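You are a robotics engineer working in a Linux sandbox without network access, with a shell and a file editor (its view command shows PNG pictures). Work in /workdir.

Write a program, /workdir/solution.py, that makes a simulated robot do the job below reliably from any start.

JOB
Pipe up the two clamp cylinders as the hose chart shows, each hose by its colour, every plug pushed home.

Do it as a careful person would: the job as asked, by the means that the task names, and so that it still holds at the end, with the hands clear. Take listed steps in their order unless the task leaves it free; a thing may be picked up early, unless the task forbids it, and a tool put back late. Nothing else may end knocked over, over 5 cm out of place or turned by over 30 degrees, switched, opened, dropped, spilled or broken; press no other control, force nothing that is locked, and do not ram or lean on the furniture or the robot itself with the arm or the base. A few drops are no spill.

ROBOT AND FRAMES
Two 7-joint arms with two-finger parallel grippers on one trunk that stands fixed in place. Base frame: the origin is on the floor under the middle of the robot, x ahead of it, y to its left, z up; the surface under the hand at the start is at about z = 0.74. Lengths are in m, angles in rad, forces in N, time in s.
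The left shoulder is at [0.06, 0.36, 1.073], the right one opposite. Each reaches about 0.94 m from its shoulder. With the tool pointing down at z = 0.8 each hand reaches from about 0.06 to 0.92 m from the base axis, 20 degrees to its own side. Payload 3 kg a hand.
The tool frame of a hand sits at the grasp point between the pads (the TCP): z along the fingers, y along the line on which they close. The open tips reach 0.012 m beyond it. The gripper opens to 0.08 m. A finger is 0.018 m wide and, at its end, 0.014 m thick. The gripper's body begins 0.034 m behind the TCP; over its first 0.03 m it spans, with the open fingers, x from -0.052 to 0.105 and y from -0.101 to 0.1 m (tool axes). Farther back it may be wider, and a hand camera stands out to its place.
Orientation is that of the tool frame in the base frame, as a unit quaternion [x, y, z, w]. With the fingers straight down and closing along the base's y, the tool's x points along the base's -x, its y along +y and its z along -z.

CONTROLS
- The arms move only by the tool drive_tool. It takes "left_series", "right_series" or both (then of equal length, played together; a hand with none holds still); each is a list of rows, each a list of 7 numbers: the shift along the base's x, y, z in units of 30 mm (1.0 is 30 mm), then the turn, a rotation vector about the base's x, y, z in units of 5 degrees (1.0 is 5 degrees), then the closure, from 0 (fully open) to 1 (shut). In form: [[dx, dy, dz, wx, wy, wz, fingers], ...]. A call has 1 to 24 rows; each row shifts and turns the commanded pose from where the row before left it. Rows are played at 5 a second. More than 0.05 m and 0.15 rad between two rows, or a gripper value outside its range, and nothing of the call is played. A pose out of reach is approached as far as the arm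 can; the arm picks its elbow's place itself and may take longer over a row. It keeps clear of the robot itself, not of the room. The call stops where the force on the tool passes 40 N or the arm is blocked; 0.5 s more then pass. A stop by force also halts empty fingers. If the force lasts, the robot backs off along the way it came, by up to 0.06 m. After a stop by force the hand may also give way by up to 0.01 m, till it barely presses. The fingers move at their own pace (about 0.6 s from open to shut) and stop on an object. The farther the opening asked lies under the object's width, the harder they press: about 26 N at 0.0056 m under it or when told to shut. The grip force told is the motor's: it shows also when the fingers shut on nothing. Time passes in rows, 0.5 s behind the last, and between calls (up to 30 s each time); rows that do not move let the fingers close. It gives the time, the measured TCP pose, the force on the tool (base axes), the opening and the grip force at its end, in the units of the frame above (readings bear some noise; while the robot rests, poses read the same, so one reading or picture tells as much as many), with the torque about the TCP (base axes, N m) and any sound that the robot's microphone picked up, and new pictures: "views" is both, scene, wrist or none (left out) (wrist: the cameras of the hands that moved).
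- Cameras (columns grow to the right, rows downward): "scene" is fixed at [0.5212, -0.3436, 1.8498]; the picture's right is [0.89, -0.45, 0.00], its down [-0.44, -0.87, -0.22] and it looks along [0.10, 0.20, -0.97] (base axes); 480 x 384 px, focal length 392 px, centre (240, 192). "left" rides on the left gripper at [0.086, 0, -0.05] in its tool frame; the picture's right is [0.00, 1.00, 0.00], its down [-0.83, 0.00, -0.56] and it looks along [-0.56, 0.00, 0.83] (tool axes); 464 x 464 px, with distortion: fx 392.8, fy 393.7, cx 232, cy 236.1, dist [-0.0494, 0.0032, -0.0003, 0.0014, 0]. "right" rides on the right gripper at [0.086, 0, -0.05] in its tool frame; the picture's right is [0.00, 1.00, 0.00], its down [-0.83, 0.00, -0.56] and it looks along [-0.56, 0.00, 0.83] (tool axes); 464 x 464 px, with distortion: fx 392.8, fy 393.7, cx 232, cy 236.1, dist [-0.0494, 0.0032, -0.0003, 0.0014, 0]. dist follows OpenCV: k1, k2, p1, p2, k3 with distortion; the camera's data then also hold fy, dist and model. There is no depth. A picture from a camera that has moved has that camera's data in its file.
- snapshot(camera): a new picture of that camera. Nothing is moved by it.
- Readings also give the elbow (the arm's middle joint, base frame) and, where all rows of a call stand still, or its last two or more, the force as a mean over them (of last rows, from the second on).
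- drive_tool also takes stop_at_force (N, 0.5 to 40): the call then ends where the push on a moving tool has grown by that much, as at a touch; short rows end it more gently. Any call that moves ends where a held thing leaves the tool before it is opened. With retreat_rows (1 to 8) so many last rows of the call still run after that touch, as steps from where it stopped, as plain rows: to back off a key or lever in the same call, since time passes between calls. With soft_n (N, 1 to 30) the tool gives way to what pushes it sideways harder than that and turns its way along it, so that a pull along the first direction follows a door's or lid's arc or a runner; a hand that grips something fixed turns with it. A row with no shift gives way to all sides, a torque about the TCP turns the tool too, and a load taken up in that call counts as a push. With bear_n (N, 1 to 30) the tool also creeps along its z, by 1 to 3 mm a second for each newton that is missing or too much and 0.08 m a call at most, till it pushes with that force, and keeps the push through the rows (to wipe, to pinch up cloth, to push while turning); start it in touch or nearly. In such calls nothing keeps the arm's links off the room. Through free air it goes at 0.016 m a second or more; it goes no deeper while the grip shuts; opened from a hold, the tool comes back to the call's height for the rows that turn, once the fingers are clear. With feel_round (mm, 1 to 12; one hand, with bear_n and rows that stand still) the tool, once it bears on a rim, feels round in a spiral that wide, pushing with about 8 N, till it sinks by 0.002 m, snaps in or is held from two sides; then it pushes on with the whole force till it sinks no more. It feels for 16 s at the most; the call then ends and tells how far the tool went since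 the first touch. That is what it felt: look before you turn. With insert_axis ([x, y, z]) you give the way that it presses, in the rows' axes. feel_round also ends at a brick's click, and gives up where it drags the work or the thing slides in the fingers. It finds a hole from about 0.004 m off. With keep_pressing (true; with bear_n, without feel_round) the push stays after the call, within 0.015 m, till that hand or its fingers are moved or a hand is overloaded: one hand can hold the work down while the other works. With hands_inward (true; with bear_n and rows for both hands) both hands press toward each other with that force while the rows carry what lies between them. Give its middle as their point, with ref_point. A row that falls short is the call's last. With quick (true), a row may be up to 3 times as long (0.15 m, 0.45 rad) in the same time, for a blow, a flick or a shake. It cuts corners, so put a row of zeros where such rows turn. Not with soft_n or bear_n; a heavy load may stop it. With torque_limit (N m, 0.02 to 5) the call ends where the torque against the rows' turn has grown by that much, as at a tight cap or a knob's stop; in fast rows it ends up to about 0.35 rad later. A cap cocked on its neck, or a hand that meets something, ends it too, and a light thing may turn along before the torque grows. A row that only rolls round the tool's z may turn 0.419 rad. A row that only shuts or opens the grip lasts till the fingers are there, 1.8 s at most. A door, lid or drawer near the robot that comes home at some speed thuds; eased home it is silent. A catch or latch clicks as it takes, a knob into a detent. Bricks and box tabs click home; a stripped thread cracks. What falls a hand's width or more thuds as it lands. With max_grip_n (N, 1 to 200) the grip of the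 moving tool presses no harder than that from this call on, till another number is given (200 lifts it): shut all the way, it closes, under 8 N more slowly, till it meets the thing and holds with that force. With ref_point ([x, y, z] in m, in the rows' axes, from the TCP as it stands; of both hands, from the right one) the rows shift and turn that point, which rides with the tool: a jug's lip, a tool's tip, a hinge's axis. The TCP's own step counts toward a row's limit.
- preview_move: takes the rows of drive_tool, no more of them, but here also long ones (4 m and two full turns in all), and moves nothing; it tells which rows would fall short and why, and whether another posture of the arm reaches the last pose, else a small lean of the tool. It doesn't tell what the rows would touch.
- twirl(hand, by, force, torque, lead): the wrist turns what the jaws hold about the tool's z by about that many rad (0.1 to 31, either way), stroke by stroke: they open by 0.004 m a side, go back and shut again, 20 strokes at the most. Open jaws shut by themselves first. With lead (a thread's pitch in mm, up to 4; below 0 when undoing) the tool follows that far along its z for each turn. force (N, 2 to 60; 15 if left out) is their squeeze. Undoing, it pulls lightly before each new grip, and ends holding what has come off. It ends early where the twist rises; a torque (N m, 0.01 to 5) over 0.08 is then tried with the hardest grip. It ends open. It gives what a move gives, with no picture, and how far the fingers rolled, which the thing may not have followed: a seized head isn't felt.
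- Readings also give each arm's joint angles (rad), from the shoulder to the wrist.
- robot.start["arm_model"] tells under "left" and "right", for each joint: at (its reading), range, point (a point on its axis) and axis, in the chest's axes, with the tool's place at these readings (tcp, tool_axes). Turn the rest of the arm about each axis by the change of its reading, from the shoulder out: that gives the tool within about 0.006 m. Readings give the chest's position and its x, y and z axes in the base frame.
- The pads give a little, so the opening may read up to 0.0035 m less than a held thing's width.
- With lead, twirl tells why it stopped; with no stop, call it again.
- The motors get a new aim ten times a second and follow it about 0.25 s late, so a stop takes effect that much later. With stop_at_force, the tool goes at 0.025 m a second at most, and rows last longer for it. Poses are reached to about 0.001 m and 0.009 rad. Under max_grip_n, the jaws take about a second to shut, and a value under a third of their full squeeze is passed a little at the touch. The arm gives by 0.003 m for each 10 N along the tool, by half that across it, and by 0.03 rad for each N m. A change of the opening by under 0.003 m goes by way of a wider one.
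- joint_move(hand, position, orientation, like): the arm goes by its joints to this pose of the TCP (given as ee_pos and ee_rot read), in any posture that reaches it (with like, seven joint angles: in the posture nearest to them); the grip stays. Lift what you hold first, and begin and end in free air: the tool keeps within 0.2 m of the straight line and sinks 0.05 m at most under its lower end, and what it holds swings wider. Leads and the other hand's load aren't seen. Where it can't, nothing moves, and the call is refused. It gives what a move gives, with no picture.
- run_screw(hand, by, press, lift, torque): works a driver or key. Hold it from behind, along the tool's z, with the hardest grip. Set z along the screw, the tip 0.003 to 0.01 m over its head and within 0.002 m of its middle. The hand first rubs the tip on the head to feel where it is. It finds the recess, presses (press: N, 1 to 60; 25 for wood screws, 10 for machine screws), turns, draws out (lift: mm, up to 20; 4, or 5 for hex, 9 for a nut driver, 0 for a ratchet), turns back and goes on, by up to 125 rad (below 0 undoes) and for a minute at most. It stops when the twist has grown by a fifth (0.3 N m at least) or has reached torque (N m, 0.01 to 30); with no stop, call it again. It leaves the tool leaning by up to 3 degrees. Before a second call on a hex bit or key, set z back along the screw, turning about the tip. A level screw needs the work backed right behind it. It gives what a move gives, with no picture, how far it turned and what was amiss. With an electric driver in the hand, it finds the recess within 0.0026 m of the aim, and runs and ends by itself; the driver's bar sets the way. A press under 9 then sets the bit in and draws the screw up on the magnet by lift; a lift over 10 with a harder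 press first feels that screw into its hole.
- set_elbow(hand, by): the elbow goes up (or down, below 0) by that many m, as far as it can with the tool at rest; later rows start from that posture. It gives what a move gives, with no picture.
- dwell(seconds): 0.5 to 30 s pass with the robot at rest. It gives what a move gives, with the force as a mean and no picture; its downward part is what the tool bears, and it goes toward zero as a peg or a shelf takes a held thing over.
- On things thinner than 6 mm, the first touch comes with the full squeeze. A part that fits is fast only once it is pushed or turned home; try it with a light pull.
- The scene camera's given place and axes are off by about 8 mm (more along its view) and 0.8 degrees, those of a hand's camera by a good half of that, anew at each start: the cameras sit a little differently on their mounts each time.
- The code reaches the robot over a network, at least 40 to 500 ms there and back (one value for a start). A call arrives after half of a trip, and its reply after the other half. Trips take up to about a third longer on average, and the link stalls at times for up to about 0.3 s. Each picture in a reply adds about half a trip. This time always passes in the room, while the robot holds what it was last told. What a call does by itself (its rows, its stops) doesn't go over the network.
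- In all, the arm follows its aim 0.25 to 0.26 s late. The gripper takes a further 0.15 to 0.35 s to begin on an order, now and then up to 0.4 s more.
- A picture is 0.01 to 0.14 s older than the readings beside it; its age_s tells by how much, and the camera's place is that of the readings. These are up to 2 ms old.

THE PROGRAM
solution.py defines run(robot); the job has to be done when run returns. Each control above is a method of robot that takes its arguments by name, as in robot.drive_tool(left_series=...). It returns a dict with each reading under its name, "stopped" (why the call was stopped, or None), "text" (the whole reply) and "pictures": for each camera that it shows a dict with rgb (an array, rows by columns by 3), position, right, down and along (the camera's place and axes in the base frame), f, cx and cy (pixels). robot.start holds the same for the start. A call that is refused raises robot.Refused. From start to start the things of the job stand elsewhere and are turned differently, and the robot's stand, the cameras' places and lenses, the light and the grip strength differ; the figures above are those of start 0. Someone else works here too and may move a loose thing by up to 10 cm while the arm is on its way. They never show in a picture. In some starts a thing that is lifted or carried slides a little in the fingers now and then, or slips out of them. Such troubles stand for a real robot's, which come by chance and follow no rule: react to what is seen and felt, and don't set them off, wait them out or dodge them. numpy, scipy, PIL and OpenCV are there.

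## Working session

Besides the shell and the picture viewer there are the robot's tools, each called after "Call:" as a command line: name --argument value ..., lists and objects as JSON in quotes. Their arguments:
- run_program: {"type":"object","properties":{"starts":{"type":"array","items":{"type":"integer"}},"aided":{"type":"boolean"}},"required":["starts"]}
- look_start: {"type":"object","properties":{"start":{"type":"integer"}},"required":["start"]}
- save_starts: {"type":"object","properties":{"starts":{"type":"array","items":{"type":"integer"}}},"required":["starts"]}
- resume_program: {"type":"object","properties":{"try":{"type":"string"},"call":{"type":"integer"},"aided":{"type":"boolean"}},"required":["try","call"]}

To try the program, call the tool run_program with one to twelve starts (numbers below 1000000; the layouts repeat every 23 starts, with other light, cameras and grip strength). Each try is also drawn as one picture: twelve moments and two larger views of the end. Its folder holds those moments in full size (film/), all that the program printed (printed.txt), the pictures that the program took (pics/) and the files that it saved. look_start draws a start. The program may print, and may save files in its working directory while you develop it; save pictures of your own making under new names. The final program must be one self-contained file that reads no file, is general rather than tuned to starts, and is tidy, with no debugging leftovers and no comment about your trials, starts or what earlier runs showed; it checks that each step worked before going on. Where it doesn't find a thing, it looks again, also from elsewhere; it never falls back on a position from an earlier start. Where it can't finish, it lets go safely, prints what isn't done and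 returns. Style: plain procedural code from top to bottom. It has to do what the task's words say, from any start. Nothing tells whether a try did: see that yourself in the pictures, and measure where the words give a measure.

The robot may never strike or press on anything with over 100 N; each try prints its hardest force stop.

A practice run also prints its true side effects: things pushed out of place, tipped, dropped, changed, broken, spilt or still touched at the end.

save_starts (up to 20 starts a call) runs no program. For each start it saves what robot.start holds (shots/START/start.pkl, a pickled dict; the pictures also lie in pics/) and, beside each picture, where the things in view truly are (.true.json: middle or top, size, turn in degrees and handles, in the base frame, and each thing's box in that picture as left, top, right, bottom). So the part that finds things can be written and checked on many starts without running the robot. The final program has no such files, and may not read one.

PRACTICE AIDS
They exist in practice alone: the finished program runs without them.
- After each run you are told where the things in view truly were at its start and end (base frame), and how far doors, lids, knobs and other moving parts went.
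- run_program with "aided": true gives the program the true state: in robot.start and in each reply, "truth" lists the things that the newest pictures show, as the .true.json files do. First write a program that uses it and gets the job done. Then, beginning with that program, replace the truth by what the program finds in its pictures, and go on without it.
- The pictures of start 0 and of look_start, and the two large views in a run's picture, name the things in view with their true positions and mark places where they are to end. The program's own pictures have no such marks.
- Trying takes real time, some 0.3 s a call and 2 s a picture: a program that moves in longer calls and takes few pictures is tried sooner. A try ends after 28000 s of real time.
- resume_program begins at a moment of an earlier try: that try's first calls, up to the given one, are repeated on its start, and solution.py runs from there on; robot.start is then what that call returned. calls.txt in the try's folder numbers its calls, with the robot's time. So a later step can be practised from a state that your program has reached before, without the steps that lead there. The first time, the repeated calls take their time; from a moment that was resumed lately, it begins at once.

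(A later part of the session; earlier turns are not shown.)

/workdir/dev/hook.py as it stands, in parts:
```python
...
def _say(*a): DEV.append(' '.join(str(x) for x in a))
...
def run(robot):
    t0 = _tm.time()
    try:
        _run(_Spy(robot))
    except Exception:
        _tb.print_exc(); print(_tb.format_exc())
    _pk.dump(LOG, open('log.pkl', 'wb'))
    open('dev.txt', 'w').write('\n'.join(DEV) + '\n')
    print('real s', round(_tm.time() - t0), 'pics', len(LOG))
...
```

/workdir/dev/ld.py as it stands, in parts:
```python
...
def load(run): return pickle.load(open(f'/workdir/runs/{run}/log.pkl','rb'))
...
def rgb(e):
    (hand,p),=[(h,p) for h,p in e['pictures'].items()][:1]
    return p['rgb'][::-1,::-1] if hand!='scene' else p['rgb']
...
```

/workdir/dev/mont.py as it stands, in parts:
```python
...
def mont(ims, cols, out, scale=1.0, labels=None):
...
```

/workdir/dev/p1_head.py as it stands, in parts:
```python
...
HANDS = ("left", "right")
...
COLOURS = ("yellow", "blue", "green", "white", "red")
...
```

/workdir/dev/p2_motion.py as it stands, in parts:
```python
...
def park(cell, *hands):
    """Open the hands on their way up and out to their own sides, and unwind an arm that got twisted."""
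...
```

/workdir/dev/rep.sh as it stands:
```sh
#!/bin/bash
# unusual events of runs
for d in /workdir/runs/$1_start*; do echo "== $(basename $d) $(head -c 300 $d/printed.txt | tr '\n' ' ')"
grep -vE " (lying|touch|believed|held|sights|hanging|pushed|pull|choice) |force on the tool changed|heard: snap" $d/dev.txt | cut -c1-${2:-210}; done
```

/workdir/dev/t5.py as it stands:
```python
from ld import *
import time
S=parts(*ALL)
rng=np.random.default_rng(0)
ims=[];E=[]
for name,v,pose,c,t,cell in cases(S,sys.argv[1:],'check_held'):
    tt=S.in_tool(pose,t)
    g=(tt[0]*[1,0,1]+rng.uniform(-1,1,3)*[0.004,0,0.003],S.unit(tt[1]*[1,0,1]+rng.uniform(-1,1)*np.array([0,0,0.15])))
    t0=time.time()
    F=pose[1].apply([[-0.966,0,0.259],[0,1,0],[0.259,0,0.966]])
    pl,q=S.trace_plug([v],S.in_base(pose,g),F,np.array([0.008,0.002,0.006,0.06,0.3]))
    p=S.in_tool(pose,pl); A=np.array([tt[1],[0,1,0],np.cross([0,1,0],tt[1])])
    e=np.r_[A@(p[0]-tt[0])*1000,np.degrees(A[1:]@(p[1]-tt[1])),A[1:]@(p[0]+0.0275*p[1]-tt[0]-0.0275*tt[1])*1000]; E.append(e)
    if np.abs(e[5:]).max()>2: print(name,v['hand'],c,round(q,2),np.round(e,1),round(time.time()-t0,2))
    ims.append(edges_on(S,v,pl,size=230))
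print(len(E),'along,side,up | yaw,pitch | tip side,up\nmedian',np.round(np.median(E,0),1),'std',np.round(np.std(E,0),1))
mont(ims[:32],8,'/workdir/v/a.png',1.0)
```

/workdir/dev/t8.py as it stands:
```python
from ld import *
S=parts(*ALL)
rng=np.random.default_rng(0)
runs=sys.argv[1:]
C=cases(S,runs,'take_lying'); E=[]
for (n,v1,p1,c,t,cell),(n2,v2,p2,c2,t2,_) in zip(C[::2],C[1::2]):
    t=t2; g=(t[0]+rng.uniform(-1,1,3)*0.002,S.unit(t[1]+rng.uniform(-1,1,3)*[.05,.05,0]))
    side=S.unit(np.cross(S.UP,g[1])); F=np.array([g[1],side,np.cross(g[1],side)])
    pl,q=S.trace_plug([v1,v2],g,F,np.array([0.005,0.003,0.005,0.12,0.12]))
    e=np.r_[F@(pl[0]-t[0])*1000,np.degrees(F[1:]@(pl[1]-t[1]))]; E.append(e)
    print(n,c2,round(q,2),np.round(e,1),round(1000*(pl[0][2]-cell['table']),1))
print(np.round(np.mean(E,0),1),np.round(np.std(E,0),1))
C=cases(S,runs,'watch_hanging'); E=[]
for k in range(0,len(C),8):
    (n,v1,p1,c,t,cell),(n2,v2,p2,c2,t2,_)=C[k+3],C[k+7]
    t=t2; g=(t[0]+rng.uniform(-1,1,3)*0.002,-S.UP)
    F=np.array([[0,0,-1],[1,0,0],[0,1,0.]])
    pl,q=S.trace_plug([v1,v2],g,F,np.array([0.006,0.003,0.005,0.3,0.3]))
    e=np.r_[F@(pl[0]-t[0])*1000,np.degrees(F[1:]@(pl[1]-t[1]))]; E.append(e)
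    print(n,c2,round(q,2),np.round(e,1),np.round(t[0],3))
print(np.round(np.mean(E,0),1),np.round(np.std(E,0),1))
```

Call:
run_program --starts '[0,2,3,4,5,6,7,8,9,10]' --aided true

```text
start 0: the program ran to its end; ended at 106 s after 70 calls; force stops 0; side effects: ac green a is still touched; picture: runs/010_start0/film.png
truly, at the start (base frame, m): blue hose middle [0.74, 0.148, 0.749]; blue plug middle [0.888, 0.245, 0.747], turned -76.0 degrees; blue plug middle [0.653, -0.008, 0.747], turned 165.0 degrees; yellow hose middle [0.693, -0.386, 0.743]; yellow plug middle [0.726, -0.204, 0.747], turned -11.0 degrees; yellow plug middle [0.652, -0.567, 0.747], turned 169.0 degrees; green hose middle [0.607, 0.201, 0.743]; green plug middle [0.614, 0.386, 0.747], turned -4.0 degrees; green plug middle [0.59, 0.017, 0.747], turned 176.0 degrees; white hose middle [0.649, -0.181, 0.743]; white plug middle [0.626, 0.003, 0.747], turned 7.0 degrees; white plug middle [0.669, -0.365, 0.747], turned -173.0 degrees; red hose middle [0.684, 0.19, 0.743]; red plug middle [0.655, 0.373, 0.747], turned 4.0 degrees; red plug middle [0.706, 0.007, 0.747], turned -173.0 degrees
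truly, at the end (base frame, m): blue hose middle [0.74, 0.15, 0.748]; blue plug middle [0.876, 0.271, 0.747], turned -64.0 degrees; blue plug middle [0.643, -0.006, 0.747], turned 161.0 degrees; yellow hose middle [0.693, -0.386, 0.743]; yellow plug middle [0.726, -0.204, 0.747], turned -11.0 degrees; yellow plug middle [0.652, -0.567, 0.747], turned 169.0 degrees; green hose middle [0.642, 0.109, 1.026]; green plug middle [0.64, 0.168, 1.174], turned 0.0 degrees; green plug middle [0.642, 0.103, 0.841], turned 177.0 degrees; white hose middle [0.649, -0.181, 0.743]; white plug middle [0.625, 0.003, 0.747], turned 7.0 degrees; white plug middle [0.669, -0.365, 0.747], turned -173.0 degrees; red hose middle [0.686, 0.19, 0.743]; red plug middle [0.654, 0.373, 0.747], turned 7.0 degrees
Traceback (most recent call last):
  File "solution.py", line 954, in run
    _run(_Spy(robot))
    ~~~~^^^^^^^^^^^^^
  File "solution.py", line 915, in run
    if not fit_hose(cell, choice):
           ~~~~~~~~^^^^^^^^^^^^^^
  File "solution.py", line 880, in fit_hose
    if hanging and take_hanging(cell, holder, colour) and plug_in(cell, first, colour, ports[first]):
                   ~~~~~~~~~~~~^^^^^^^^^^^^^^^^^^^^^^
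  File "solution.py", line 755, in take_hanging
    far, centre, swing = watch_hanging(cell, hand, colour, guess)
                         ~~~~~~~~~~~~~^^^^^^^^^^^^^^^^^^^^^^^^^^^
  File "solution.py", line 727, in watch_hanging
    note("sights", *places)
    ~~~~^^^^^^^^^^^^^^^^^^^
  File "solution.py", line 977, in note
    if len(a) == 4 and a[0] in HANDS and a[1] in COLOURS:
                       ^^^^^^^^^^^^^
ValueError: The truth value of an array with more than one element is ambiguous. Use a.any() or a.all()
Traceback (most recent call last):
  File "solution.py", line 954, in run
    _run(_Spy(robot))
    ~~~~^^^^^^^^^^^^^
  File "solution.py", line 915, in run
    if not fit_hose(cell, choice):
           ~~~~~~~~^^^^^^^^^^^^^^
  File "solution.py", line 880, in fit_hose
    if hanging and take_hanging(cell, holder, colour) and plug_in(cell, first, colour, ports[first]):
                   ~~~~~~~~~~~~^^^^^^^^^^^^^^^^^^^^^^
  File "solution.py", line 755, in take_hanging
    far, centre, swing = watch_hanging(cell, hand, colour, guess)
                         ~~~~~~~~~~~~~^^^^^^^^^^^^^^^^^^^^^^^^^^^
  File "solution.py", line 727, in watch_hanging
    note("sights", *places)
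    ~~~~^^^^^^^^^^^^^^^^^^^
  File "solution.py", line 977, in note
    if len(a) == 4 and a[0] in HANDS and a[1] in COLOURS:
                       ^^^^^^^^^^^^^
ValueError: The truth value of an array with more than one element is ambiguous. Use a.any() or a.all()

real s 130 pics 31

start 2: the program ran to its end; ended at 118 s after 69 calls; force stops 0; side effects: ac green a is still touched; picture: runs/010_start2/film.png
truly, at the start (base frame, m): blue hose middle [0.709, 0.173, 0.744]; blue plug middle [0.753, 0.351, 0.747], turned -8.0 degrees; blue plug middle [0.642, 0.002, 0.747], turned 166.0 degrees; yellow hose middle [0.643, -0.271, 0.744]; yellow plug middle [0.647, -0.085, 0.747], turned -2.0 degrees; yellow plug middle [0.633, -0.455, 0.747], turned 178.0 degrees; green hose middle [0.634, 0.225, 0.743]; green plug middle [0.658, 0.408, 0.747], turned -9.0 degrees; green plug middle [0.599, 0.043, 0.747], turned 171.0 degrees; white hose middle [0.658, -0.194, 0.743]; white plug middle [0.594, -0.02, 0.747], turned 20.0 degrees; white plug middle [0.719, -0.369, 0.747], turned -160.0 degrees; red hose middle [0.698, 0.125, 0.743]; red plug middle [0.685, 0.309, 0.747], turned -1.0 degrees; red plug middle [0.699, -0.06, 0.747], turned 178.0 degrees
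truly, at the end (base frame, m): blue hose middle [0.709, 0.173, 0.744]; blue plug middle [0.753, 0.351, 0.747], turned -8.0 degrees; blue plug middle [0.642, 0.002, 0.747], turned 166.0 degrees; green hose middle [0.642, 0.108, 1.027]; green plug middle [0.64, 0.167, 1.174], turned 0.0 degrees; green plug middle [0.643, 0.101, 0.842], turned 176.0 degrees; white plug middle [0.594, -0.02, 0.747], turned 20.0 degrees; red hose middle [0.698, 0.125, 0.743]; red plug middle [0.685, 0.309, 0.747], turned -1.0 degrees; hose chart middle [1.052, 0.041, 0.873], turned -99.0 degrees
Traceback (most recent call last):
  File "solution.py", line 954, in run
    _run(_Spy(robot))
    ~~~~^^^^^^^^^^^^^
  File "solution.py", line 915, in run
    if not fit_hose(cell, choice):
           ~~~~~~~~^^^^^^^^^^^^^^
  File "solution.py", line 880, in fit_hose
    if hanging and take_hanging(cell, holder, colour) and plug_in(cell, first, colour, ports[first]):
                   ~~~~~~~~~~~~^^^^^^^^^^^^^^^^^^^^^^
  File "solution.py", line 755, in take_hanging
    far, centre, swing = watch_hanging(cell, hand, colour, guess)
                         ~~~~~~~~~~~~~^^^^^^^^^^^^^^^^^^^^^^^^^^^
  File "solution.py", line 727, in watch_hanging
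    note("sights", *places)
    ~~~~^^^^^^^^^^^^^^^^^^^
  File "solution.py", line 977, in note
    if len(a) == 4 and a[0] in HANDS and a[1] in COLOURS:
                       ^^^^^^^^^^^^^
ValueError: The truth value of an array with more than one element is ambiguous. Use a.any() or a.all()
Traceback (most recent call last):
  File "solution.py", line 954, in run
    _run(_Spy(robot))
    ~~~~^^^^^^^^^^^^^
  File "solution.py", line 915, in run
    if not fit_hose(cell, choice):
           ~~~~~~~~^^^^^^^^^^^^^^
  File "solution.py", line 880, in fit_hose
    if hanging and take_hanging(cell, holder, colour) and plug_in(cell, first, colour, ports[first]):
                   ~~~~~~~~~~~~^^^^^^^^^^^^^^^^^^^^^^
  File "solution.py", line 755, in take_hanging
    far, centre, swing = watch_hanging(cell, hand, colour, guess)
                         ~~~~~~~~~~~~~^^^^^^^^^^^^^^^^^^^^^^^^^^^
  File "solution.py", line 727, in watch_hanging
    note("sights", *places)
    ~~~~^^^^^^^^^^^^^^^^^^^
  File "solution.py", line 977, in note
    if len(a) == 4 and a[0] in HANDS and a[1] in COLOURS:
                       ^^^^^^^^^^^^^
ValueError: The truth value of an array with more than one element is ambiguous. Use a.any() or a.all()

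real s 137 pics 31

start 3: the program ran to its end; ended at 124 s after 70 calls; force stops 0; side effects: ac green a is still touched; picture: runs/010_start3/film.png
truly, at the start (base frame, m): blue hose middle [0.648, 0.202, 0.743]; blue plug middle [0.641, 0.388, 0.747], turned 1.0 degrees; blue plug middle [0.645, 0.017, 0.747], turned -179.0 degrees; yellow hose middle [0.689, -0.285, 0.743]; yellow plug middle [0.728, -0.105, 0.747], turned -8.0 degrees; yellow plug middle [0.631, -0.46, 0.747], turned 166.0 degrees; green hose middle [0.597, 0.197, 0.743]; green plug middle [0.595, 0.382, 0.747], turned -1.0 degrees; green plug middle [0.588, 0.012, 0.747], turned 179.0 degrees; white hose middle [0.692, -0.292, 0.744]; white plug middle [0.662, -0.111, 0.747], turned 7.0 degrees; white plug middle [0.691, -0.475, 0.747], turned 171.0 degrees; red hose middle [0.619, 0.091, 0.743]; red plug middle [0.634, 0.276, 0.747], turned -6.0 degrees; red plug middle [0.597, -0.092, 0.747], turned 174.0 degrees
truly, at the end (base frame, m): blue hose middle [0.648, 0.202, 0.743]; blue plug middle [0.641, 0.388, 0.747], turned 1.0 degrees; blue plug middle [0.645, 0.017, 0.747], turned -179.0 degrees; yellow hose middle [0.689, -0.285, 0.743]; yellow plug middle [0.631, -0.46, 0.747], turned 166.0 degrees; green hose middle [0.641, 0.11, 1.026]; green plug middle [0.639, 0.169, 1.174], turned 0.0 degrees; green plug middle [0.64, 0.103, 0.841], turned 171.0 degrees; white hose middle [0.692, -0.292, 0.744]; white plug middle [0.691, -0.475, 0.747], turned 171.0 degrees; red hose middle [0.62, 0.091, 0.743]; red plug middle [0.635, 0.276, 0.747], turned -5.0 degrees; hose chart middle [1.04, 0.048, 0.873], turned -93.0 degrees
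Traceback (most recent call last):
  File "solution.py", line 954, in run
    _run(_Spy(robot))
    ~~~~^^^^^^^^^^^^^
  File "solution.py", line 915, in run
    if not fit_hose(cell, choice):
           ~~~~~~~~^^^^^^^^^^^^^^
  File "solution.py", line 880, in fit_hose
    if hanging and take_hanging(cell, holder, colour) and plug_in(cell, first, colour, ports[first]):
                   ~~~~~~~~~~~~^^^^^^^^^^^^^^^^^^^^^^
  File "solution.py", line 755, in take_hanging
    far, centre, swing = watch_hanging(cell, hand, colour, guess)
                         ~~~~~~~~~~~~~^^^^^^^^^^^^^^^^^^^^^^^^^^^
  File "solution.py", line 727, in watch_hanging
    note("sights", *places)
    ~~~~^^^^^^^^^^^^^^^^^^^
  File "solution.py", line 977, in note
    if len(a) == 4 and a[0] in HANDS and a[1] in COLOURS:
                       ^^^^^^^^^^^^^
ValueError: The truth value of an array with more than one element is ambiguous. Use a.any() or a.all()
Traceback (most recent call last):
  File "solution.py", line 954, in run
    _run(_Spy(robot))
    ~~~~^^^^^^^^^^^^^
  File "solution.py", line 915, in run
    if not fit_hose(cell, choice):
           ~~~~~~~~^^^^^^^^^^^^^^
  File "solution.py", line 880, in fit_hose
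    if hanging and take_hanging(cell, holder, colour) and plug_in(cell, first, colour, ports[first]):
                   ~~~~~~~~~~~~^^^^^^^^^^^^^^^^^^^^^^
  File "solution.py", line 755, in take_hanging
    far, centre, swing = watch_hanging(cell, hand, colour, guess)
                         ~~~~~~~~~~~~~^^^^^^^^^^^^^^^^^^^^^^^^^^^
  File "solution.py", line 727, in watch_hanging
    note("sights", *places)
    ~~~~^^^^^^^^^^^^^^^^^^^
  File "solution.py", line 977, in note
    if len(a) == 4 and a[0] in HANDS and a[1] in COLOURS:
                       ^^^^^^^^^^^^^
ValueError: The truth value of an array with more than one element is ambiguous. Use a.any() or a.all()

real s 142 pics 31

start 4: the program ran to its end; ended at 126 s after 70 calls; force stops 0; side effects: ac green a is still touched; picture: runs/010_start4/film.png
truly, at the start (base frame, m): blue hose middle [0.72, 0.375, 0.743]; blue plug middle [0.695, 0.559, 0.747], turned 6.0 degrees; blue plug middle [0.733, 0.19, 0.747], turned -174.0 degrees; yellow hose middle [0.683, -0.228, 0.743]; yellow plug middle [0.66, -0.045, 0.747], turned 6.0 degrees; green hose middle [0.624, 0.357, 0.743]; green plug middle [0.621, 0.542, 0.747], turned -2.0 degrees; green plug middle [0.618, 0.172, 0.747], turned 180.0 degrees; white hose middle [0.627, -0.136, 0.743]; white plug middle [0.658, 0.047, 0.747], turned -10.0 degrees; red hose middle [0.68, 0.242, 0.743]; red plug middle [0.697, 0.424, 0.747], turned -19.0 degrees; red plug middle [0.699, 0.059, 0.747], turned -169.0 degrees
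truly, at the end (base frame, m): blue hose middle [0.72, 0.375, 0.743]; blue plug middle [0.695, 0.559, 0.747], turned 6.0 degrees; blue plug middle [0.733, 0.19, 0.747], turned -174.0 degrees; yellow plug middle [0.66, -0.045, 0.747], turned 6.0 degrees; yellow plug middle [0.698, -0.413, 0.747], turned -174.0 degrees; green hose middle [0.643, 0.108, 1.025]; green plug middle [0.641, 0.168, 1.173], turned 0.0 degrees; green plug middle [0.643, 0.103, 0.84], turned 175.0 degrees; white hose middle [0.627, -0.136, 0.743]; white plug middle [0.658, 0.047, 0.747], turned -10.0 degrees; red hose middle [0.68, 0.242, 0.743]; red plug middle [0.697, 0.424, 0.747], turned -19.0 degrees; red plug middle [0.699, 0.059, 0.747], turned -169.0 degrees
Traceback (most recent call last):
  File "solution.py", line 954, in run
    _run(_Spy(robot))
    ~~~~^^^^^^^^^^^^^
  File "solution.py", line 915, in run
    if not fit_hose(cell, choice):
           ~~~~~~~~^^^^^^^^^^^^^^
  File "solution.py", line 880, in fit_hose
    if hanging and take_hanging(cell, holder, colour) and plug_in(cell, first, colour, ports[first]):
                   ~~~~~~~~~~~~^^^^^^^^^^^^^^^^^^^^^^
  File "solution.py", line 755, in take_hanging
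    far, centre, swing = watch_hanging(cell, hand, colour, guess)
                         ~~~~~~~~~~~~~^^^^^^^^^^^^^^^^^^^^^^^^^^^
  File "solution.py", line 727, in watch_hanging
    note("sights", *places)
    ~~~~^^^^^^^^^^^^^^^^^^^
  File "solution.py", line 977, in note
    if len(a) == 4 and a[0] in HANDS and a[1] in COLOURS:
                       ^^^^^^^^^^^^^
ValueError: The truth value of an array with more than one element is ambiguous. Use a.any() or a.all()
Traceback (most recent call last):
  File "solution.py", line 954, in run
    _run(_Spy(robot))
    ~~~~^^^^^^^^^^^^^
  File "solution.py", line 915, in run
    if not fit_hose(cell, choice):
           ~~~~~~~~^^^^^^^^^^^^^^
  File "solution.py", line 880, in fit_hose
    if hanging and take_hanging(cell, holder, colour) and plug_in(cell, first, colour, ports[first]):
                   ~~~~~~~~~~~~^^^^^^^^^^^^^^^^^^^^^^
  File "solution.py", line 755, in take_hanging
    far, centre, swing = watch_hanging(cell, hand, colour, guess)
                         ~~~~~~~~~~~~~^^^^^^^^^^^^^^^^^^^^^^^^^^^
  File "solution.py", line 727, in watch_hanging
    note("sights", *places)
    ~~~~^^^^^^^^^^^^^^^^^^^
  File "solution.py", line 977, in note
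    if len(a) == 4 and a[0] in HANDS and a[1] in COLOURS:
                       ^^^^^^^^^^^^^
ValueError: The truth value of an array with more than one element is ambiguous. Use a.any() or a.all()

real s 141 pics 31

start 5: the program ran to its end; ended at 124 s after 70 calls; force stops 0; side effects: ac green a is still touched; picture: runs/010_start5/film.png
truly, at the start (base frame, m): blue hose middle [0.67, 0.261, 0.743]; blue plug middle [0.657, 0.446, 0.747], turned 2.0 degrees; blue plug middle [0.671, 0.075, 0.747], turned -178.0 degrees; yellow hose middle [0.633, -0.25, 0.743]; yellow plug middle [0.64, -0.065, 0.747], turned -3.0 degrees; green hose middle [0.598, 0.184, 0.743]; green plug middle [0.583, 0.369, 0.747], turned 3.0 degrees; green plug middle [0.603, -0.001, 0.747], turned -177.0 degrees; white hose middle [0.733, -0.254, 0.743]; white plug middle [0.683, -0.075, 0.747], turned 17.0 degrees; red hose middle [0.632, 0.245, 0.743]; red plug middle [0.625, 0.43, 0.747], turned 1.0 degrees; red plug middle [0.632, 0.06, 0.747], turned -179.0 degrees
truly, at the end (base frame, m): blue hose middle [0.67, 0.261, 0.743]; blue plug middle [0.657, 0.446, 0.747], turned 2.0 degrees; blue plug middle [0.671, 0.075, 0.747], turned -178.0 degrees; yellow plug middle [0.64, -0.065, 0.747], turned -3.0 degrees; green hose middle [0.643, 0.106, 1.025]; green plug middle [0.64, 0.166, 1.172], turned 0.0 degrees; green plug middle [0.643, 0.1, 0.84], turned 173.0 degrees; white hose middle [0.733, -0.254, 0.743]; white plug middle [0.683, -0.075, 0.747], turned 17.0 degrees; red hose middle [0.632, 0.245, 0.743]; red plug middle [0.625, 0.43, 0.747], turned 1.0 degrees; red plug middle [0.632, 0.06, 0.747], turned -179.0 degrees; hose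 chart middle [1.019, 0.099, 0.873], turned -103.0 degrees
Traceback (most recent call last):
  File "solution.py", line 954, in run
    _run(_Spy(robot))
    ~~~~^^^^^^^^^^^^^
  File "solution.py", line 915, in run
    if not fit_hose(cell, choice):
           ~~~~~~~~^^^^^^^^^^^^^^
  File "solution.py", line 880, in fit_hose
    if hanging and take_hanging(cell, holder, colour) and plug_in(cell, first, colour, ports[first]):
                   ~~~~~~~~~~~~^^^^^^^^^^^^^^^^^^^^^^
  File "solution.py", line 755, in take_hanging
    far, centre, swing = watch_hanging(cell, hand, colour, guess)
                         ~~~~~~~~~~~~~^^^^^^^^^^^^^^^^^^^^^^^^^^^
  File "solution.py", line 727, in watch_hanging
    note("sights", *places)
    ~~~~^^^^^^^^^^^^^^^^^^^
  File "solution.py", line 977, in note
    if len(a) == 4 and a[0] in HANDS and a[1] in COLOURS:
                       ^^^^^^^^^^^^^
ValueError: The truth value of an array with more than one element is ambiguous. Use a.any() or a.all()
Traceback (most recent call last):
  File "solution.py", line 954, in run
    _run(_Spy(robot))
    ~~~~^^^^^^^^^^^^^
  File "solution.py", line 915, in run
    if not fit_hose(cell, choice):
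           ~~~~~~~~^^^^^^^^^^^^^^
  File "solution.py", line 880, in fit_hose
    if hanging and take_hanging(cell, holder, colour) and plug_in(cell, first, colour, ports[first]):
                   ~~~~~~~~~~~~^^^^^^^^^^^^^^^^^^^^^^
  File "solution.py", line 755, in take_hanging
    far, centre, swing = watch_hanging(cell, hand, colour, guess)
                         ~~~~~~~~~~~~~^^^^^^^^^^^^^^^^^^^^^^^^^^^
  File "solution.py", line 727, in watch_hanging
    note("sights", *places)
    ~~~~^^^^^^^^^^^^^^^^^^^
  File "solution.py", line 977, in note
    if len(a) == 4 and a[0] in HANDS and a[1] in COLOURS:
                       ^^^^^^^^^^^^^
ValueError: The truth value of an array with more than one element is ambiguous. Use a.any() or a.all()

real s 129 pics 31

start 6: the program ran to its end; ended at 106 s after 69 calls; force stops 0; side effects: ac green a is still touched; picture: runs/010_start6/film.png
truly, at the start (base frame, m): blue hose middle [0.71, 0.208, 0.743]; blue plug middle [0.74, 0.39, 0.747], turned -5.0 degrees; blue plug middle [0.663, 0.031, 0.747], turned 174.0 degrees; yellow hose middle [0.613, -0.297, 0.743]; yellow plug middle [0.589, -0.113, 0.747], turned 6.0 degrees; yellow plug middle [0.63, -0.481, 0.747], turned -174.0 degrees; green hose middle [0.636, 0.235, 0.743]; green plug middle [0.644, 0.42, 0.747], turned -4.0 degrees; green plug middle [0.618, 0.05, 0.747], turned 176.0 degrees; white hose middle [0.715, -0.316, 0.743]; white plug middle [0.677, -0.134, 0.747], turned 11.0 degrees; white plug middle [0.748, -0.498, 0.747], turned -169.0 degrees; red hose middle [0.726, 0.157, 0.744]; red plug middle [0.695, 0.338, 0.747], turned 5.0 degrees; red plug middle [0.725, -0.026, 0.747], turned 172.0 degrees
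truly, at the end (base frame, m): blue hose middle [0.71, 0.208, 0.743]; blue plug middle [0.74, 0.39, 0.747], turned -5.0 degrees; blue plug middle [0.663, 0.031, 0.747], turned 174.0 degrees; yellow hose middle [0.613, -0.297, 0.743]; yellow plug middle [0.63, -0.481, 0.747], turned -174.0 degrees; green hose middle [0.642, 0.107, 1.026]; green plug middle [0.64, 0.166, 1.173], turned 0.0 degrees; green plug middle [0.642, 0.101, 0.841], turned 176.0 degrees; white hose middle [0.715, -0.316, 0.743]; white plug middle [0.748, -0.498, 0.747], turned -169.0 degrees; red hose middle [0.726, 0.157, 0.744]; red plug middle [0.695, 0.338, 0.747], turned 5.0 degrees; red plug middle [0.725, -0.026, 0.747], turned 172.0 degrees; hose chart middle [1.001, 0.021, 0.873], turned -87.0 degrees
Traceback (most recent call last):
  File "solution.py", line 954, in run
    _run(_Spy(robot))
    ~~~~^^^^^^^^^^^^^
  File "solution.py", line 915, in run
    if not fit_hose(cell, choice):
           ~~~~~~~~^^^^^^^^^^^^^^
  File "solution.py", line 880, in fit_hose
    if hanging and take_hanging(cell, holder, colour) and plug_in(cell, first, colour, ports[first]):
                   ~~~~~~~~~~~~^^^^^^^^^^^^^^^^^^^^^^
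  File "solution.py", line 755, in take_hanging
    far, centre, swing = watch_hanging(cell, hand, colour, guess)
                         ~~~~~~~~~~~~~^^^^^^^^^^^^^^^^^^^^^^^^^^^
  File "solution.py", line 727, in watch_hanging
    note("sights", *places)
    ~~~~^^^^^^^^^^^^^^^^^^^
  File "solution.py", line 977, in note
    if len(a) == 4 and a[0] in HANDS and a[1] in COLOURS:
                       ^^^^^^^^^^^^^
ValueError: The truth value of an array with more than one element is ambiguous. Use a.any() or a.all()
Traceback (most recent call last):
  File "solution.py", line 954, in run
    _run(_Spy(robot))
    ~~~~^^^^^^^^^^^^^
  File "solution.py", line 915, in run
    if not fit_hose(cell, choice):
           ~~~~~~~~^^^^^^^^^^^^^^
  File "solution.py", line 880, in fit_hose
    if hanging and take_hanging(cell, holder, colour) and plug_in(cell, first, colour, ports[first]):
                   ~~~~~~~~~~~~^^^^^^^^^^^^^^^^^^^^^^
  File "solution.py", line 755, in take_hanging
    far, centre, swing = watch_hanging(cell, hand, colour, guess)
                         ~~~~~~~~~~~~~^^^^^^^^^^^^^^^^^^^^^^^^^^^
  File "solution.py", line 727, in watch_hanging
    note("sights", *places)
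    ~~~~^^^^^^^^^^^^^^^^^^^
  File "solution.py", line 977, in note
    if len(a) == 4 and a[0] in HANDS and a[1] in COLOURS:
                       ^^^^^^^^^^^^^
ValueError: The truth value of an array with more than one element is ambiguous. Use a.any() or a.all()

real s 128 pics 31

start 7: the program ran to its end; ended at 105 s after 69 calls; force stops 0; side effects: ac green a is still touched; picture: runs/010_start7/film.png
truly, at the start (base frame, m): blue hose middle [0.664, 0.211, 0.743]; blue plug middle [0.669, 0.396, 0.747], turned -3.0 degrees; blue plug middle [0.649, 0.026, 0.747], turned 177.0 degrees; yellow hose middle [0.606, -0.28, 0.743]; yellow plug middle [0.619, -0.095, 0.747], turned -5.0 degrees; yellow plug middle [0.584, -0.464, 0.747], turned 175.0 degrees; green hose middle [0.603, 0.175, 0.743]; green plug middle [0.591, 0.36, 0.747], turned 2.0 degrees; green plug middle [0.605, -0.01, 0.747], turned -178.0 degrees; white hose middle [0.71, -0.271, 0.743]; white plug middle [0.691, -0.087, 0.747], turned 5.0 degrees; white plug middle [0.725, -0.456, 0.747], turned -175.0 degrees; red hose middle [0.713, 0.195, 0.743]; red plug middle [0.702, 0.38, 0.747], turned 2.0 degrees; red plug middle [0.716, 0.01, 0.747], turned -178.0 degrees
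truly, at the end (base frame, m): blue hose middle [0.666, 0.21, 0.743]; blue plug middle [0.671, 0.396, 0.747], turned -3.0 degrees; blue plug middle [0.652, 0.025, 0.747], turned 174.0 degrees; green hose middle [0.641, 0.109, 1.026]; green plug middle [0.64, 0.168, 1.174], turned 0.0 degrees; green plug middle [0.64, 0.103, 0.841], turned 171.0 degrees; white hose middle [0.71, -0.271, 0.743]; white plug middle [0.725, -0.456, 0.747], turned -175.0 degrees; red hose middle [0.713, 0.195, 0.743]; red plug middle [0.702, 0.38, 0.747], turned 2.0 degrees; red plug middle [0.716, 0.01, 0.747], turned -178.0 degrees; hose chart middle [1.042, -0.066, 0.873], turned -108.0 degrees
Traceback (most recent call last):
  File "solution.py", line 954, in run
    _run(_Spy(robot))
    ~~~~^^^^^^^^^^^^^
  File "solution.py", line 915, in run
    if not fit_hose(cell, choice):
           ~~~~~~~~^^^^^^^^^^^^^^
  File "solution.py", line 880, in fit_hose
    if hanging and take_hanging(cell, holder, colour) and plug_in(cell, first, colour, ports[first]):
                   ~~~~~~~~~~~~^^^^^^^^^^^^^^^^^^^^^^
  File "solution.py", line 755, in take_hanging
    far, centre, swing = watch_hanging(cell, hand, colour, guess)
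                         ~~~~~~~~~~~~~^^^^^^^^^^^^^^^^^^^^^^^^^^^
  File "solution.py", line 727, in watch_hanging
    note("sights", *places)
    ~~~~^^^^^^^^^^^^^^^^^^^
  File "solution.py", line 977, in note
    if len(a) == 4 and a[0] in HANDS and a[1] in COLOURS:
                       ^^^^^^^^^^^^^
ValueError: The truth value of an array with more than one element is ambiguous. Use a.any() or a.all()
Traceback (most recent call last):
  File "solution.py", line 954, in run
    _run(_Spy(robot))
    ~~~~^^^^^^^^^^^^^
  File "solution.py", line 915, in run
    if not fit_hose(cell, choice):
           ~~~~~~~~^^^^^^^^^^^^^^
  File "solution.py", line 880, in fit_hose
    if hanging and take_hanging(cell, holder, colour) and plug_in(cell, first, colour, ports[first]):
                   ~~~~~~~~~~~~^^^^^^^^^^^^^^^^^^^^^^
  File "solution.py", line 755, in take_hanging
    far, centre, swing = watch_hanging(cell, hand, colour, guess)
                         ~~~~~~~~~~~~~^^^^^^^^^^^^^^^^^^^^^^^^^^^
  File "solution.py", line 727, in watch_hanging
    note("sights", *places)
    ~~~~^^^^^^^^^^^^^^^^^^^
  File "solution.py", line 977, in note
    if len(a) == 4 and a[0] in HANDS and a[1] in COLOURS:
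                       ^^^^^^^^^^^^^
ValueError: The truth value of an array with more than one element is ambiguous. Use a.any() or a.all()

real s 121 pics 31

start 8: the program ran to its end; ended at 124 s after 70 calls; force stops 0; side effects: ac green a is still touched; picture: runs/010_start8/film.png
truly, at the start (base frame, m): blue hose middle [0.732, 0.274, 0.744]; blue plug middle [0.772, 0.454, 0.747], turned -12.0 degrees; blue plug middle [0.678, 0.098, 0.747], turned 170.0 degrees; yellow hose middle [0.707, -0.275, 0.745]; yellow plug middle [0.738, -0.094, 0.747], turned -21.0 degrees; yellow plug middle [0.702, -0.46, 0.747], turned -178.0 degrees; green hose middle [0.612, 0.173, 0.743]; green plug middle [0.583, 0.356, 0.747], turned 7.0 degrees; green plug middle [0.63, -0.011, 0.747], turned -173.0 degrees; white hose middle [0.723, -0.311, 0.743]; white plug middle [0.682, -0.132, 0.747], turned 0.0 degrees; white plug middle [0.795, -0.481, 0.747], turned -154.0 degrees; red hose middle [0.719, 0.216, 0.743]; red plug middle [0.733, 0.4, 0.747], turned -10.0 degrees; red plug middle [0.705, 0.032, 0.747], turned 176.0 degrees
truly, at the end (base frame, m): blue hose middle [0.732, 0.274, 0.744]; blue plug middle [0.772, 0.454, 0.747], turned -12.0 degrees; blue plug middle [0.678, 0.098, 0.747], turned 170.0 degrees; yellow hose middle [0.707, -0.275, 0.745]; yellow plug middle [0.702, -0.46, 0.747], turned -178.0 degrees; green hose middle [0.643, 0.11, 1.026]; green plug middle [0.642, 0.169, 1.174], turned 0.0 degrees; green plug middle [0.643, 0.104, 0.841], turned 175.0 degrees; white hose middle [0.723, -0.311, 0.743]; white plug middle [0.682, -0.132, 0.747], turned 0.0 degrees; white plug middle [0.795, -0.481, 0.747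], turned -154.0 degrees; red hose middle [0.719, 0.216, 0.743]; red plug middle [0.733, 0.4, 0.747], turned -10.0 degrees; hose chart middle [1.037, -0.076, 0.873], turned -82.0 degrees
Traceback (most recent call last):
  File "solution.py", line 954, in run
    _run(_Spy(robot))
    ~~~~^^^^^^^^^^^^^
  File "solution.py", line 915, in run
    if not fit_hose(cell, choice):
           ~~~~~~~~^^^^^^^^^^^^^^
  File "solution.py", line 880, in fit_hose
    if hanging and take_hanging(cell, holder, colour) and plug_in(cell, first, colour, ports[first]):
                   ~~~~~~~~~~~~^^^^^^^^^^^^^^^^^^^^^^
  File "solution.py", line 755, in take_hanging
    far, centre, swing = watch_hanging(cell, hand, colour, guess)
                         ~~~~~~~~~~~~~^^^^^^^^^^^^^^^^^^^^^^^^^^^
  File "solution.py", line 727, in watch_hanging
    note("sights", *places)
    ~~~~^^^^^^^^^^^^^^^^^^^
  File "solution.py", line 977, in note
    if len(a) == 4 and a[0] in HANDS and a[1] in COLOURS:
                       ^^^^^^^^^^^^^
ValueError: The truth value of an array with more than one element is ambiguous. Use a.any() or a.all()
Traceback (most recent call last):
  File "solution.py", line 954, in run
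    _run(_Spy(robot))
    ~~~~^^^^^^^^^^^^^
  File "solution.py", line 915, in run
    if not fit_hose(cell, choice):
           ~~~~~~~~^^^^^^^^^^^^^^
  File "solution.py", line 880, in fit_hose
    if hanging and take_hanging(cell, holder, colour) and plug_in(cell, first, colour, ports[first]):
                   ~~~~~~~~~~~~^^^^^^^^^^^^^^^^^^^^^^
  File "solution.py", line 755, in take_hanging
    far, centre, swing = watch_hanging(cell, hand, colour, guess)
                         ~~~~~~~~~~~~~^^^^^^^^^^^^^^^^^^^^^^^^^^^
  File "solution.py", line 727, in watch_hanging
    note("sights", *places)
    ~~~~^^^^^^^^^^^^^^^^^^^
  File "solution.py", line 977, in note
    if len(a) == 4 and a[0] in HANDS and a[1] in COLOURS:
                       ^^^^^^^^^^^^^
ValueError: The truth value of an array with more than one element is ambiguous. Use a.any() or a.all()

real s 129 pics 31

start 9: the program ran to its end; ended at 127 s after 71 calls; force stops 0; side effects: ac white a is still touched; picture: runs/010_start9/film.png
truly, at the start (base frame, m): blue hose middle [0.706, 0.226, 0.745]; blue plug middle [0.787, 0.384, 0.747], turned -22.0 degrees; blue plug middle [0.562, 0.132, 0.748], turned 102.0 degrees; yellow hose middle [0.719, -0.263, 0.743]; yellow plug middle [0.716, -0.078, 0.747], turned 0.0 degrees; yellow plug middle [0.713, -0.448, 0.747], turned 180.0 degrees; green hose middle [0.649, 0.276, 0.743]; green plug middle [0.703, 0.453, 0.747], turned -19.0 degrees; green plug middle [0.585, 0.102, 0.747], turned 162.0 degrees; white hose middle [0.656, -0.193, 0.743]; white plug middle [0.605, -0.015, 0.747], turned 15.0 degrees; white plug middle [0.703, -0.372, 0.747], turned -165.0 degrees; red hose middle [0.7, 0.136, 0.746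]; red plug middle [0.827, 0.245, 0.757], turned -76.0 degrees; red plug middle [0.664, -0.034, 0.747], turned -176.0 degrees; hose chart middle [1.031, 0.056, 0.873], turned -105.0 degrees
truly, at the end (base frame, m): blue hose middle [0.707, 0.226, 0.745]; blue plug middle [0.789, 0.384, 0.747], turned -20.0 degrees; blue plug middle [0.563, 0.132, 0.748], turned 104.0 degrees; yellow hose middle [0.719, -0.263, 0.743]; yellow plug middle [0.713, -0.448, 0.747], turned 180.0 degrees; green hose middle [0.647, 0.276, 0.743]; green plug middle [0.702, 0.453, 0.747], turned -20.0 degrees; green plug middle [0.58, 0.104, 0.747], turned 156.0 degrees; white hose middle [0.64, 0.109, 1.027]; white plug middle [0.64, 0.169, 1.173], turned 0.0 degrees; white plug middle [0.64, 0.103, 0.842], turned -171.0 degrees; red hose middle [0.701, 0.138, 0.746]; red plug middle [0.822, 0.256, 0.757], turned -71.0 degrees; red plug middle [0.664, -0.035, 0.747], turned -177.0 degrees; hose chart middle [1.031, 0.056, 0.873], turned -105.0 degrees
Traceback (most recent call last):
  File "solution.py", line 954, in run
    _run(_Spy(robot))
    ~~~~^^^^^^^^^^^^^
  File "solution.py", line 915, in run
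    if not fit_hose(cell, choice):
           ~~~~~~~~^^^^^^^^^^^^^^
  File "solution.py", line 880, in fit_hose
    if hanging and take_hanging(cell, holder, colour) and plug_in(cell, first, colour, ports[first]):
                   ~~~~~~~~~~~~^^^^^^^^^^^^^^^^^^^^^^
  File "solution.py", line 755, in take_hanging
    far, centre, swing = watch_hanging(cell, hand, colour, guess)
                         ~~~~~~~~~~~~~^^^^^^^^^^^^^^^^^^^^^^^^^^^
  File "solution.py", line 727, in watch_hanging
    note("sights", *places)
    ~~~~^^^^^^^^^^^^^^^^^^^
  File "solution.py", line 977, in note
    if len(a) == 4 and a[0] in HANDS and a[1] in COLOURS:
                       ^^^^^^^^^^^^^
ValueError: The truth value of an array with more than one element is ambiguous. Use a.any() or a.all()
Traceback (most recent call last):
  File "solution.py", line 954, in run
    _run(_Spy(robot))
    ~~~~^^^^^^^^^^^^^
  File "solution.py", line 915, in run
    if not fit_hose(cell, choice):
           ~~~~~~~~^^^^^^^^^^^^^^
  File "solution.py", line 880, in fit_hose
    if hanging and take_hanging(cell, holder, colour) and plug_in(cell, first, colour, ports[first]):
                   ~~~~~~~~~~~~^^^^^^^^^^^^^^^^^^^^^^
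  File "solution.py", line 755, in take_hanging
    far, centre, swing = watch_hanging(cell, hand, colour, guess)
                         ~~~~~~~~~~~~~^^^^^^^^^^^^^^^^^^^^^^^^^^^
  File "solution.py", line 727, in watch_hanging
    note("sights", *places)
    ~~~~^^^^^^^^^^^^^^^^^^^
  File "solution.py", line 977, in note
    if len(a) == 4 and a[0] in HANDS and a[1] in COLOURS:
                       ^^^^^^^^^^^^^
ValueError: The truth value of an array with more than one element is ambiguous. Use a.any() or a.all()

real s 146 pics 31

start 10: the program ran to its end; ended at 112 s after 70 calls; force stops 0; side effects: ac red a is still touched; picture: runs/010_start10/film.png
truly, at the start (base frame, m): blue hose middle [0.657, 0.32, 0.744]; blue plug middle [0.649, 0.505, 0.747], turned -4.0 degrees; blue plug middle [0.653, 0.135, 0.747], turned -180.0 degrees; yellow hose middle [0.709, -0.246, 0.743]; yellow plug middle [0.723, -0.061, 0.747], turned -6.0 degrees; green hose middle [0.652, 0.383, 0.743]; green plug middle [0.692, 0.564, 0.747], turned -12.0 degrees; green plug middle [0.608, 0.203, 0.747], turned 169.0 degrees; white hose middle [0.673, -0.096, 0.744]; white plug middle [0.608, 0.077, 0.747], turned 20.0 degrees; white plug middle [0.736, -0.27, 0.747], turned -157.0 degrees; red hose middle [0.75, 0.297, 0.743]; red plug middle [0.765, 0.482, 0.747], turned -6.0 degrees; red plug middle [0.727, 0.113, 0.747], turned 174.0 degrees
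truly, at the end (base frame, m): blue hose middle [0.657, 0.32, 0.744]; blue plug middle [0.649, 0.505, 0.747], turned -4.0 degrees; blue plug middle [0.653, 0.135, 0.747], turned -180.0 degrees; green hose middle [0.652, 0.383, 0.743]; green plug middle [0.692, 0.564, 0.747], turned -12.0 degrees; green plug middle [0.608, 0.203, 0.747], turned 169.0 degrees; white hose middle [0.673, -0.096, 0.744]; white plug middle [0.608, 0.077, 0.747], turned 20.0 degrees; red hose middle [0.641, 0.108, 1.025]; red plug middle [0.64, 0.167, 1.174], turned 0.0 degrees; red plug middle [0.641, 0.102, 0.84], turned -169.0 degrees; hose chart middle [1.021, 0.015, 0.873], turned -90.0 degrees
Traceback (most recent call last):
  File "solution.py", line 954, in run
    _run(_Spy(robot))
    ~~~~^^^^^^^^^^^^^
  File "solution.py", line 915, in run
    if not fit_hose(cell, choice):
           ~~~~~~~~^^^^^^^^^^^^^^
  File "solution.py", line 880, in fit_hose
    if hanging and take_hanging(cell, holder, colour) and plug_in(cell, first, colour, ports[first]):
                   ~~~~~~~~~~~~^^^^^^^^^^^^^^^^^^^^^^
  File "solution.py", line 755, in take_hanging
    far, centre, swing = watch_hanging(cell, hand, colour, guess)
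                         ~~~~~~~~~~~~~^^^^^^^^^^^^^^^^^^^^^^^^^^^
  File "solution.py", line 727, in watch_hanging
    note("sights", *places)
    ~~~~^^^^^^^^^^^^^^^^^^^
  File "solution.py", line 977, in note
    if len(a) == 4 and a[0] in HANDS and a[1] in COLOURS:
                       ^^^^^^^^^^^^^
ValueError: The truth value of an array with more than one element is ambiguous. Use a.any() or a.all()
Traceback (most recent call last):
  File "solution.py", line 954, in run
    _run(_Spy(robot))
    ~~~~^^^^^^^^^^^^^
  File "solution.py", line 915, in run
    if not fit_hose(cell, choice):
           ~~~~~~~~^^^^^^^^^^^^^^
  File "solution.py", line 880, in fit_hose
    if hanging and take_hanging(cell, holder, colour) and plug_in(cell, first, colour, ports[first]):
                   ~~~~~~~~~~~~^^^^^^^^^^^^^^^^^^^^^^
  File "solution.py", line 755, in take_hanging
    far, centre, swing = watch_hanging(cell, hand, colour, guess)
                         ~~~~~~~~~~~~~^^^^^^^^^^^^^^^^^^^^^^^^^^^
  File "solution.py", line 727, in watch_hanging
    note("sights", *places)
    ~~~~^^^^^^^^^^^^^^^^^^^
  File "solution.py", line 977, in note
    if len(a) == 4 and a[0] in HANDS and a[1] in COLOURS:
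                       ^^^^^^^^^^^^^
ValueError: The truth value of an array with more than one element is ambiguous. Use a.any() or a.all()

real s 125 pics 31
```

```bash
cd /workdir/dev; python3 - <<'EOF'
s=open('hook.py').read()
s=s.replace("if len(a) == 4 and a[0] in HANDS and a[1] in COLOURS:","if len(a) == 4 and isinstance(a[0], str) and isinstance(a[1], str) and a[0] in HANDS and a[1] in COLOURS:")
s=s.replace("        _tb.print_exc(); print(_tb.format_exc())","        _say(_tb.format_exc()); print('CRASH', _tb.format_exc().strip().split('\\n')[-1][:150])")
s+='''_note = note
def note(*a):
    try: _note(*a)
    except Exception as e: _say('note failed', a[0], e)
'''
open('hook.py','w').write(s)
EOF
./build.sh; du -sh ../runs; df -h /workdir | tail -1; rm -rf ../runs/010_start{2,3,4,5,6,7,8}
python3 -c "
from ld import *
mont([rgb(load(f'008_start{s}')[18]) for s in (1,9,12,13,14,20)],3,'/workdir/v/a.png',1.0)"
```

```text
807M	../runs
/dev/vda        252G  2.2G   79G   3% /
```

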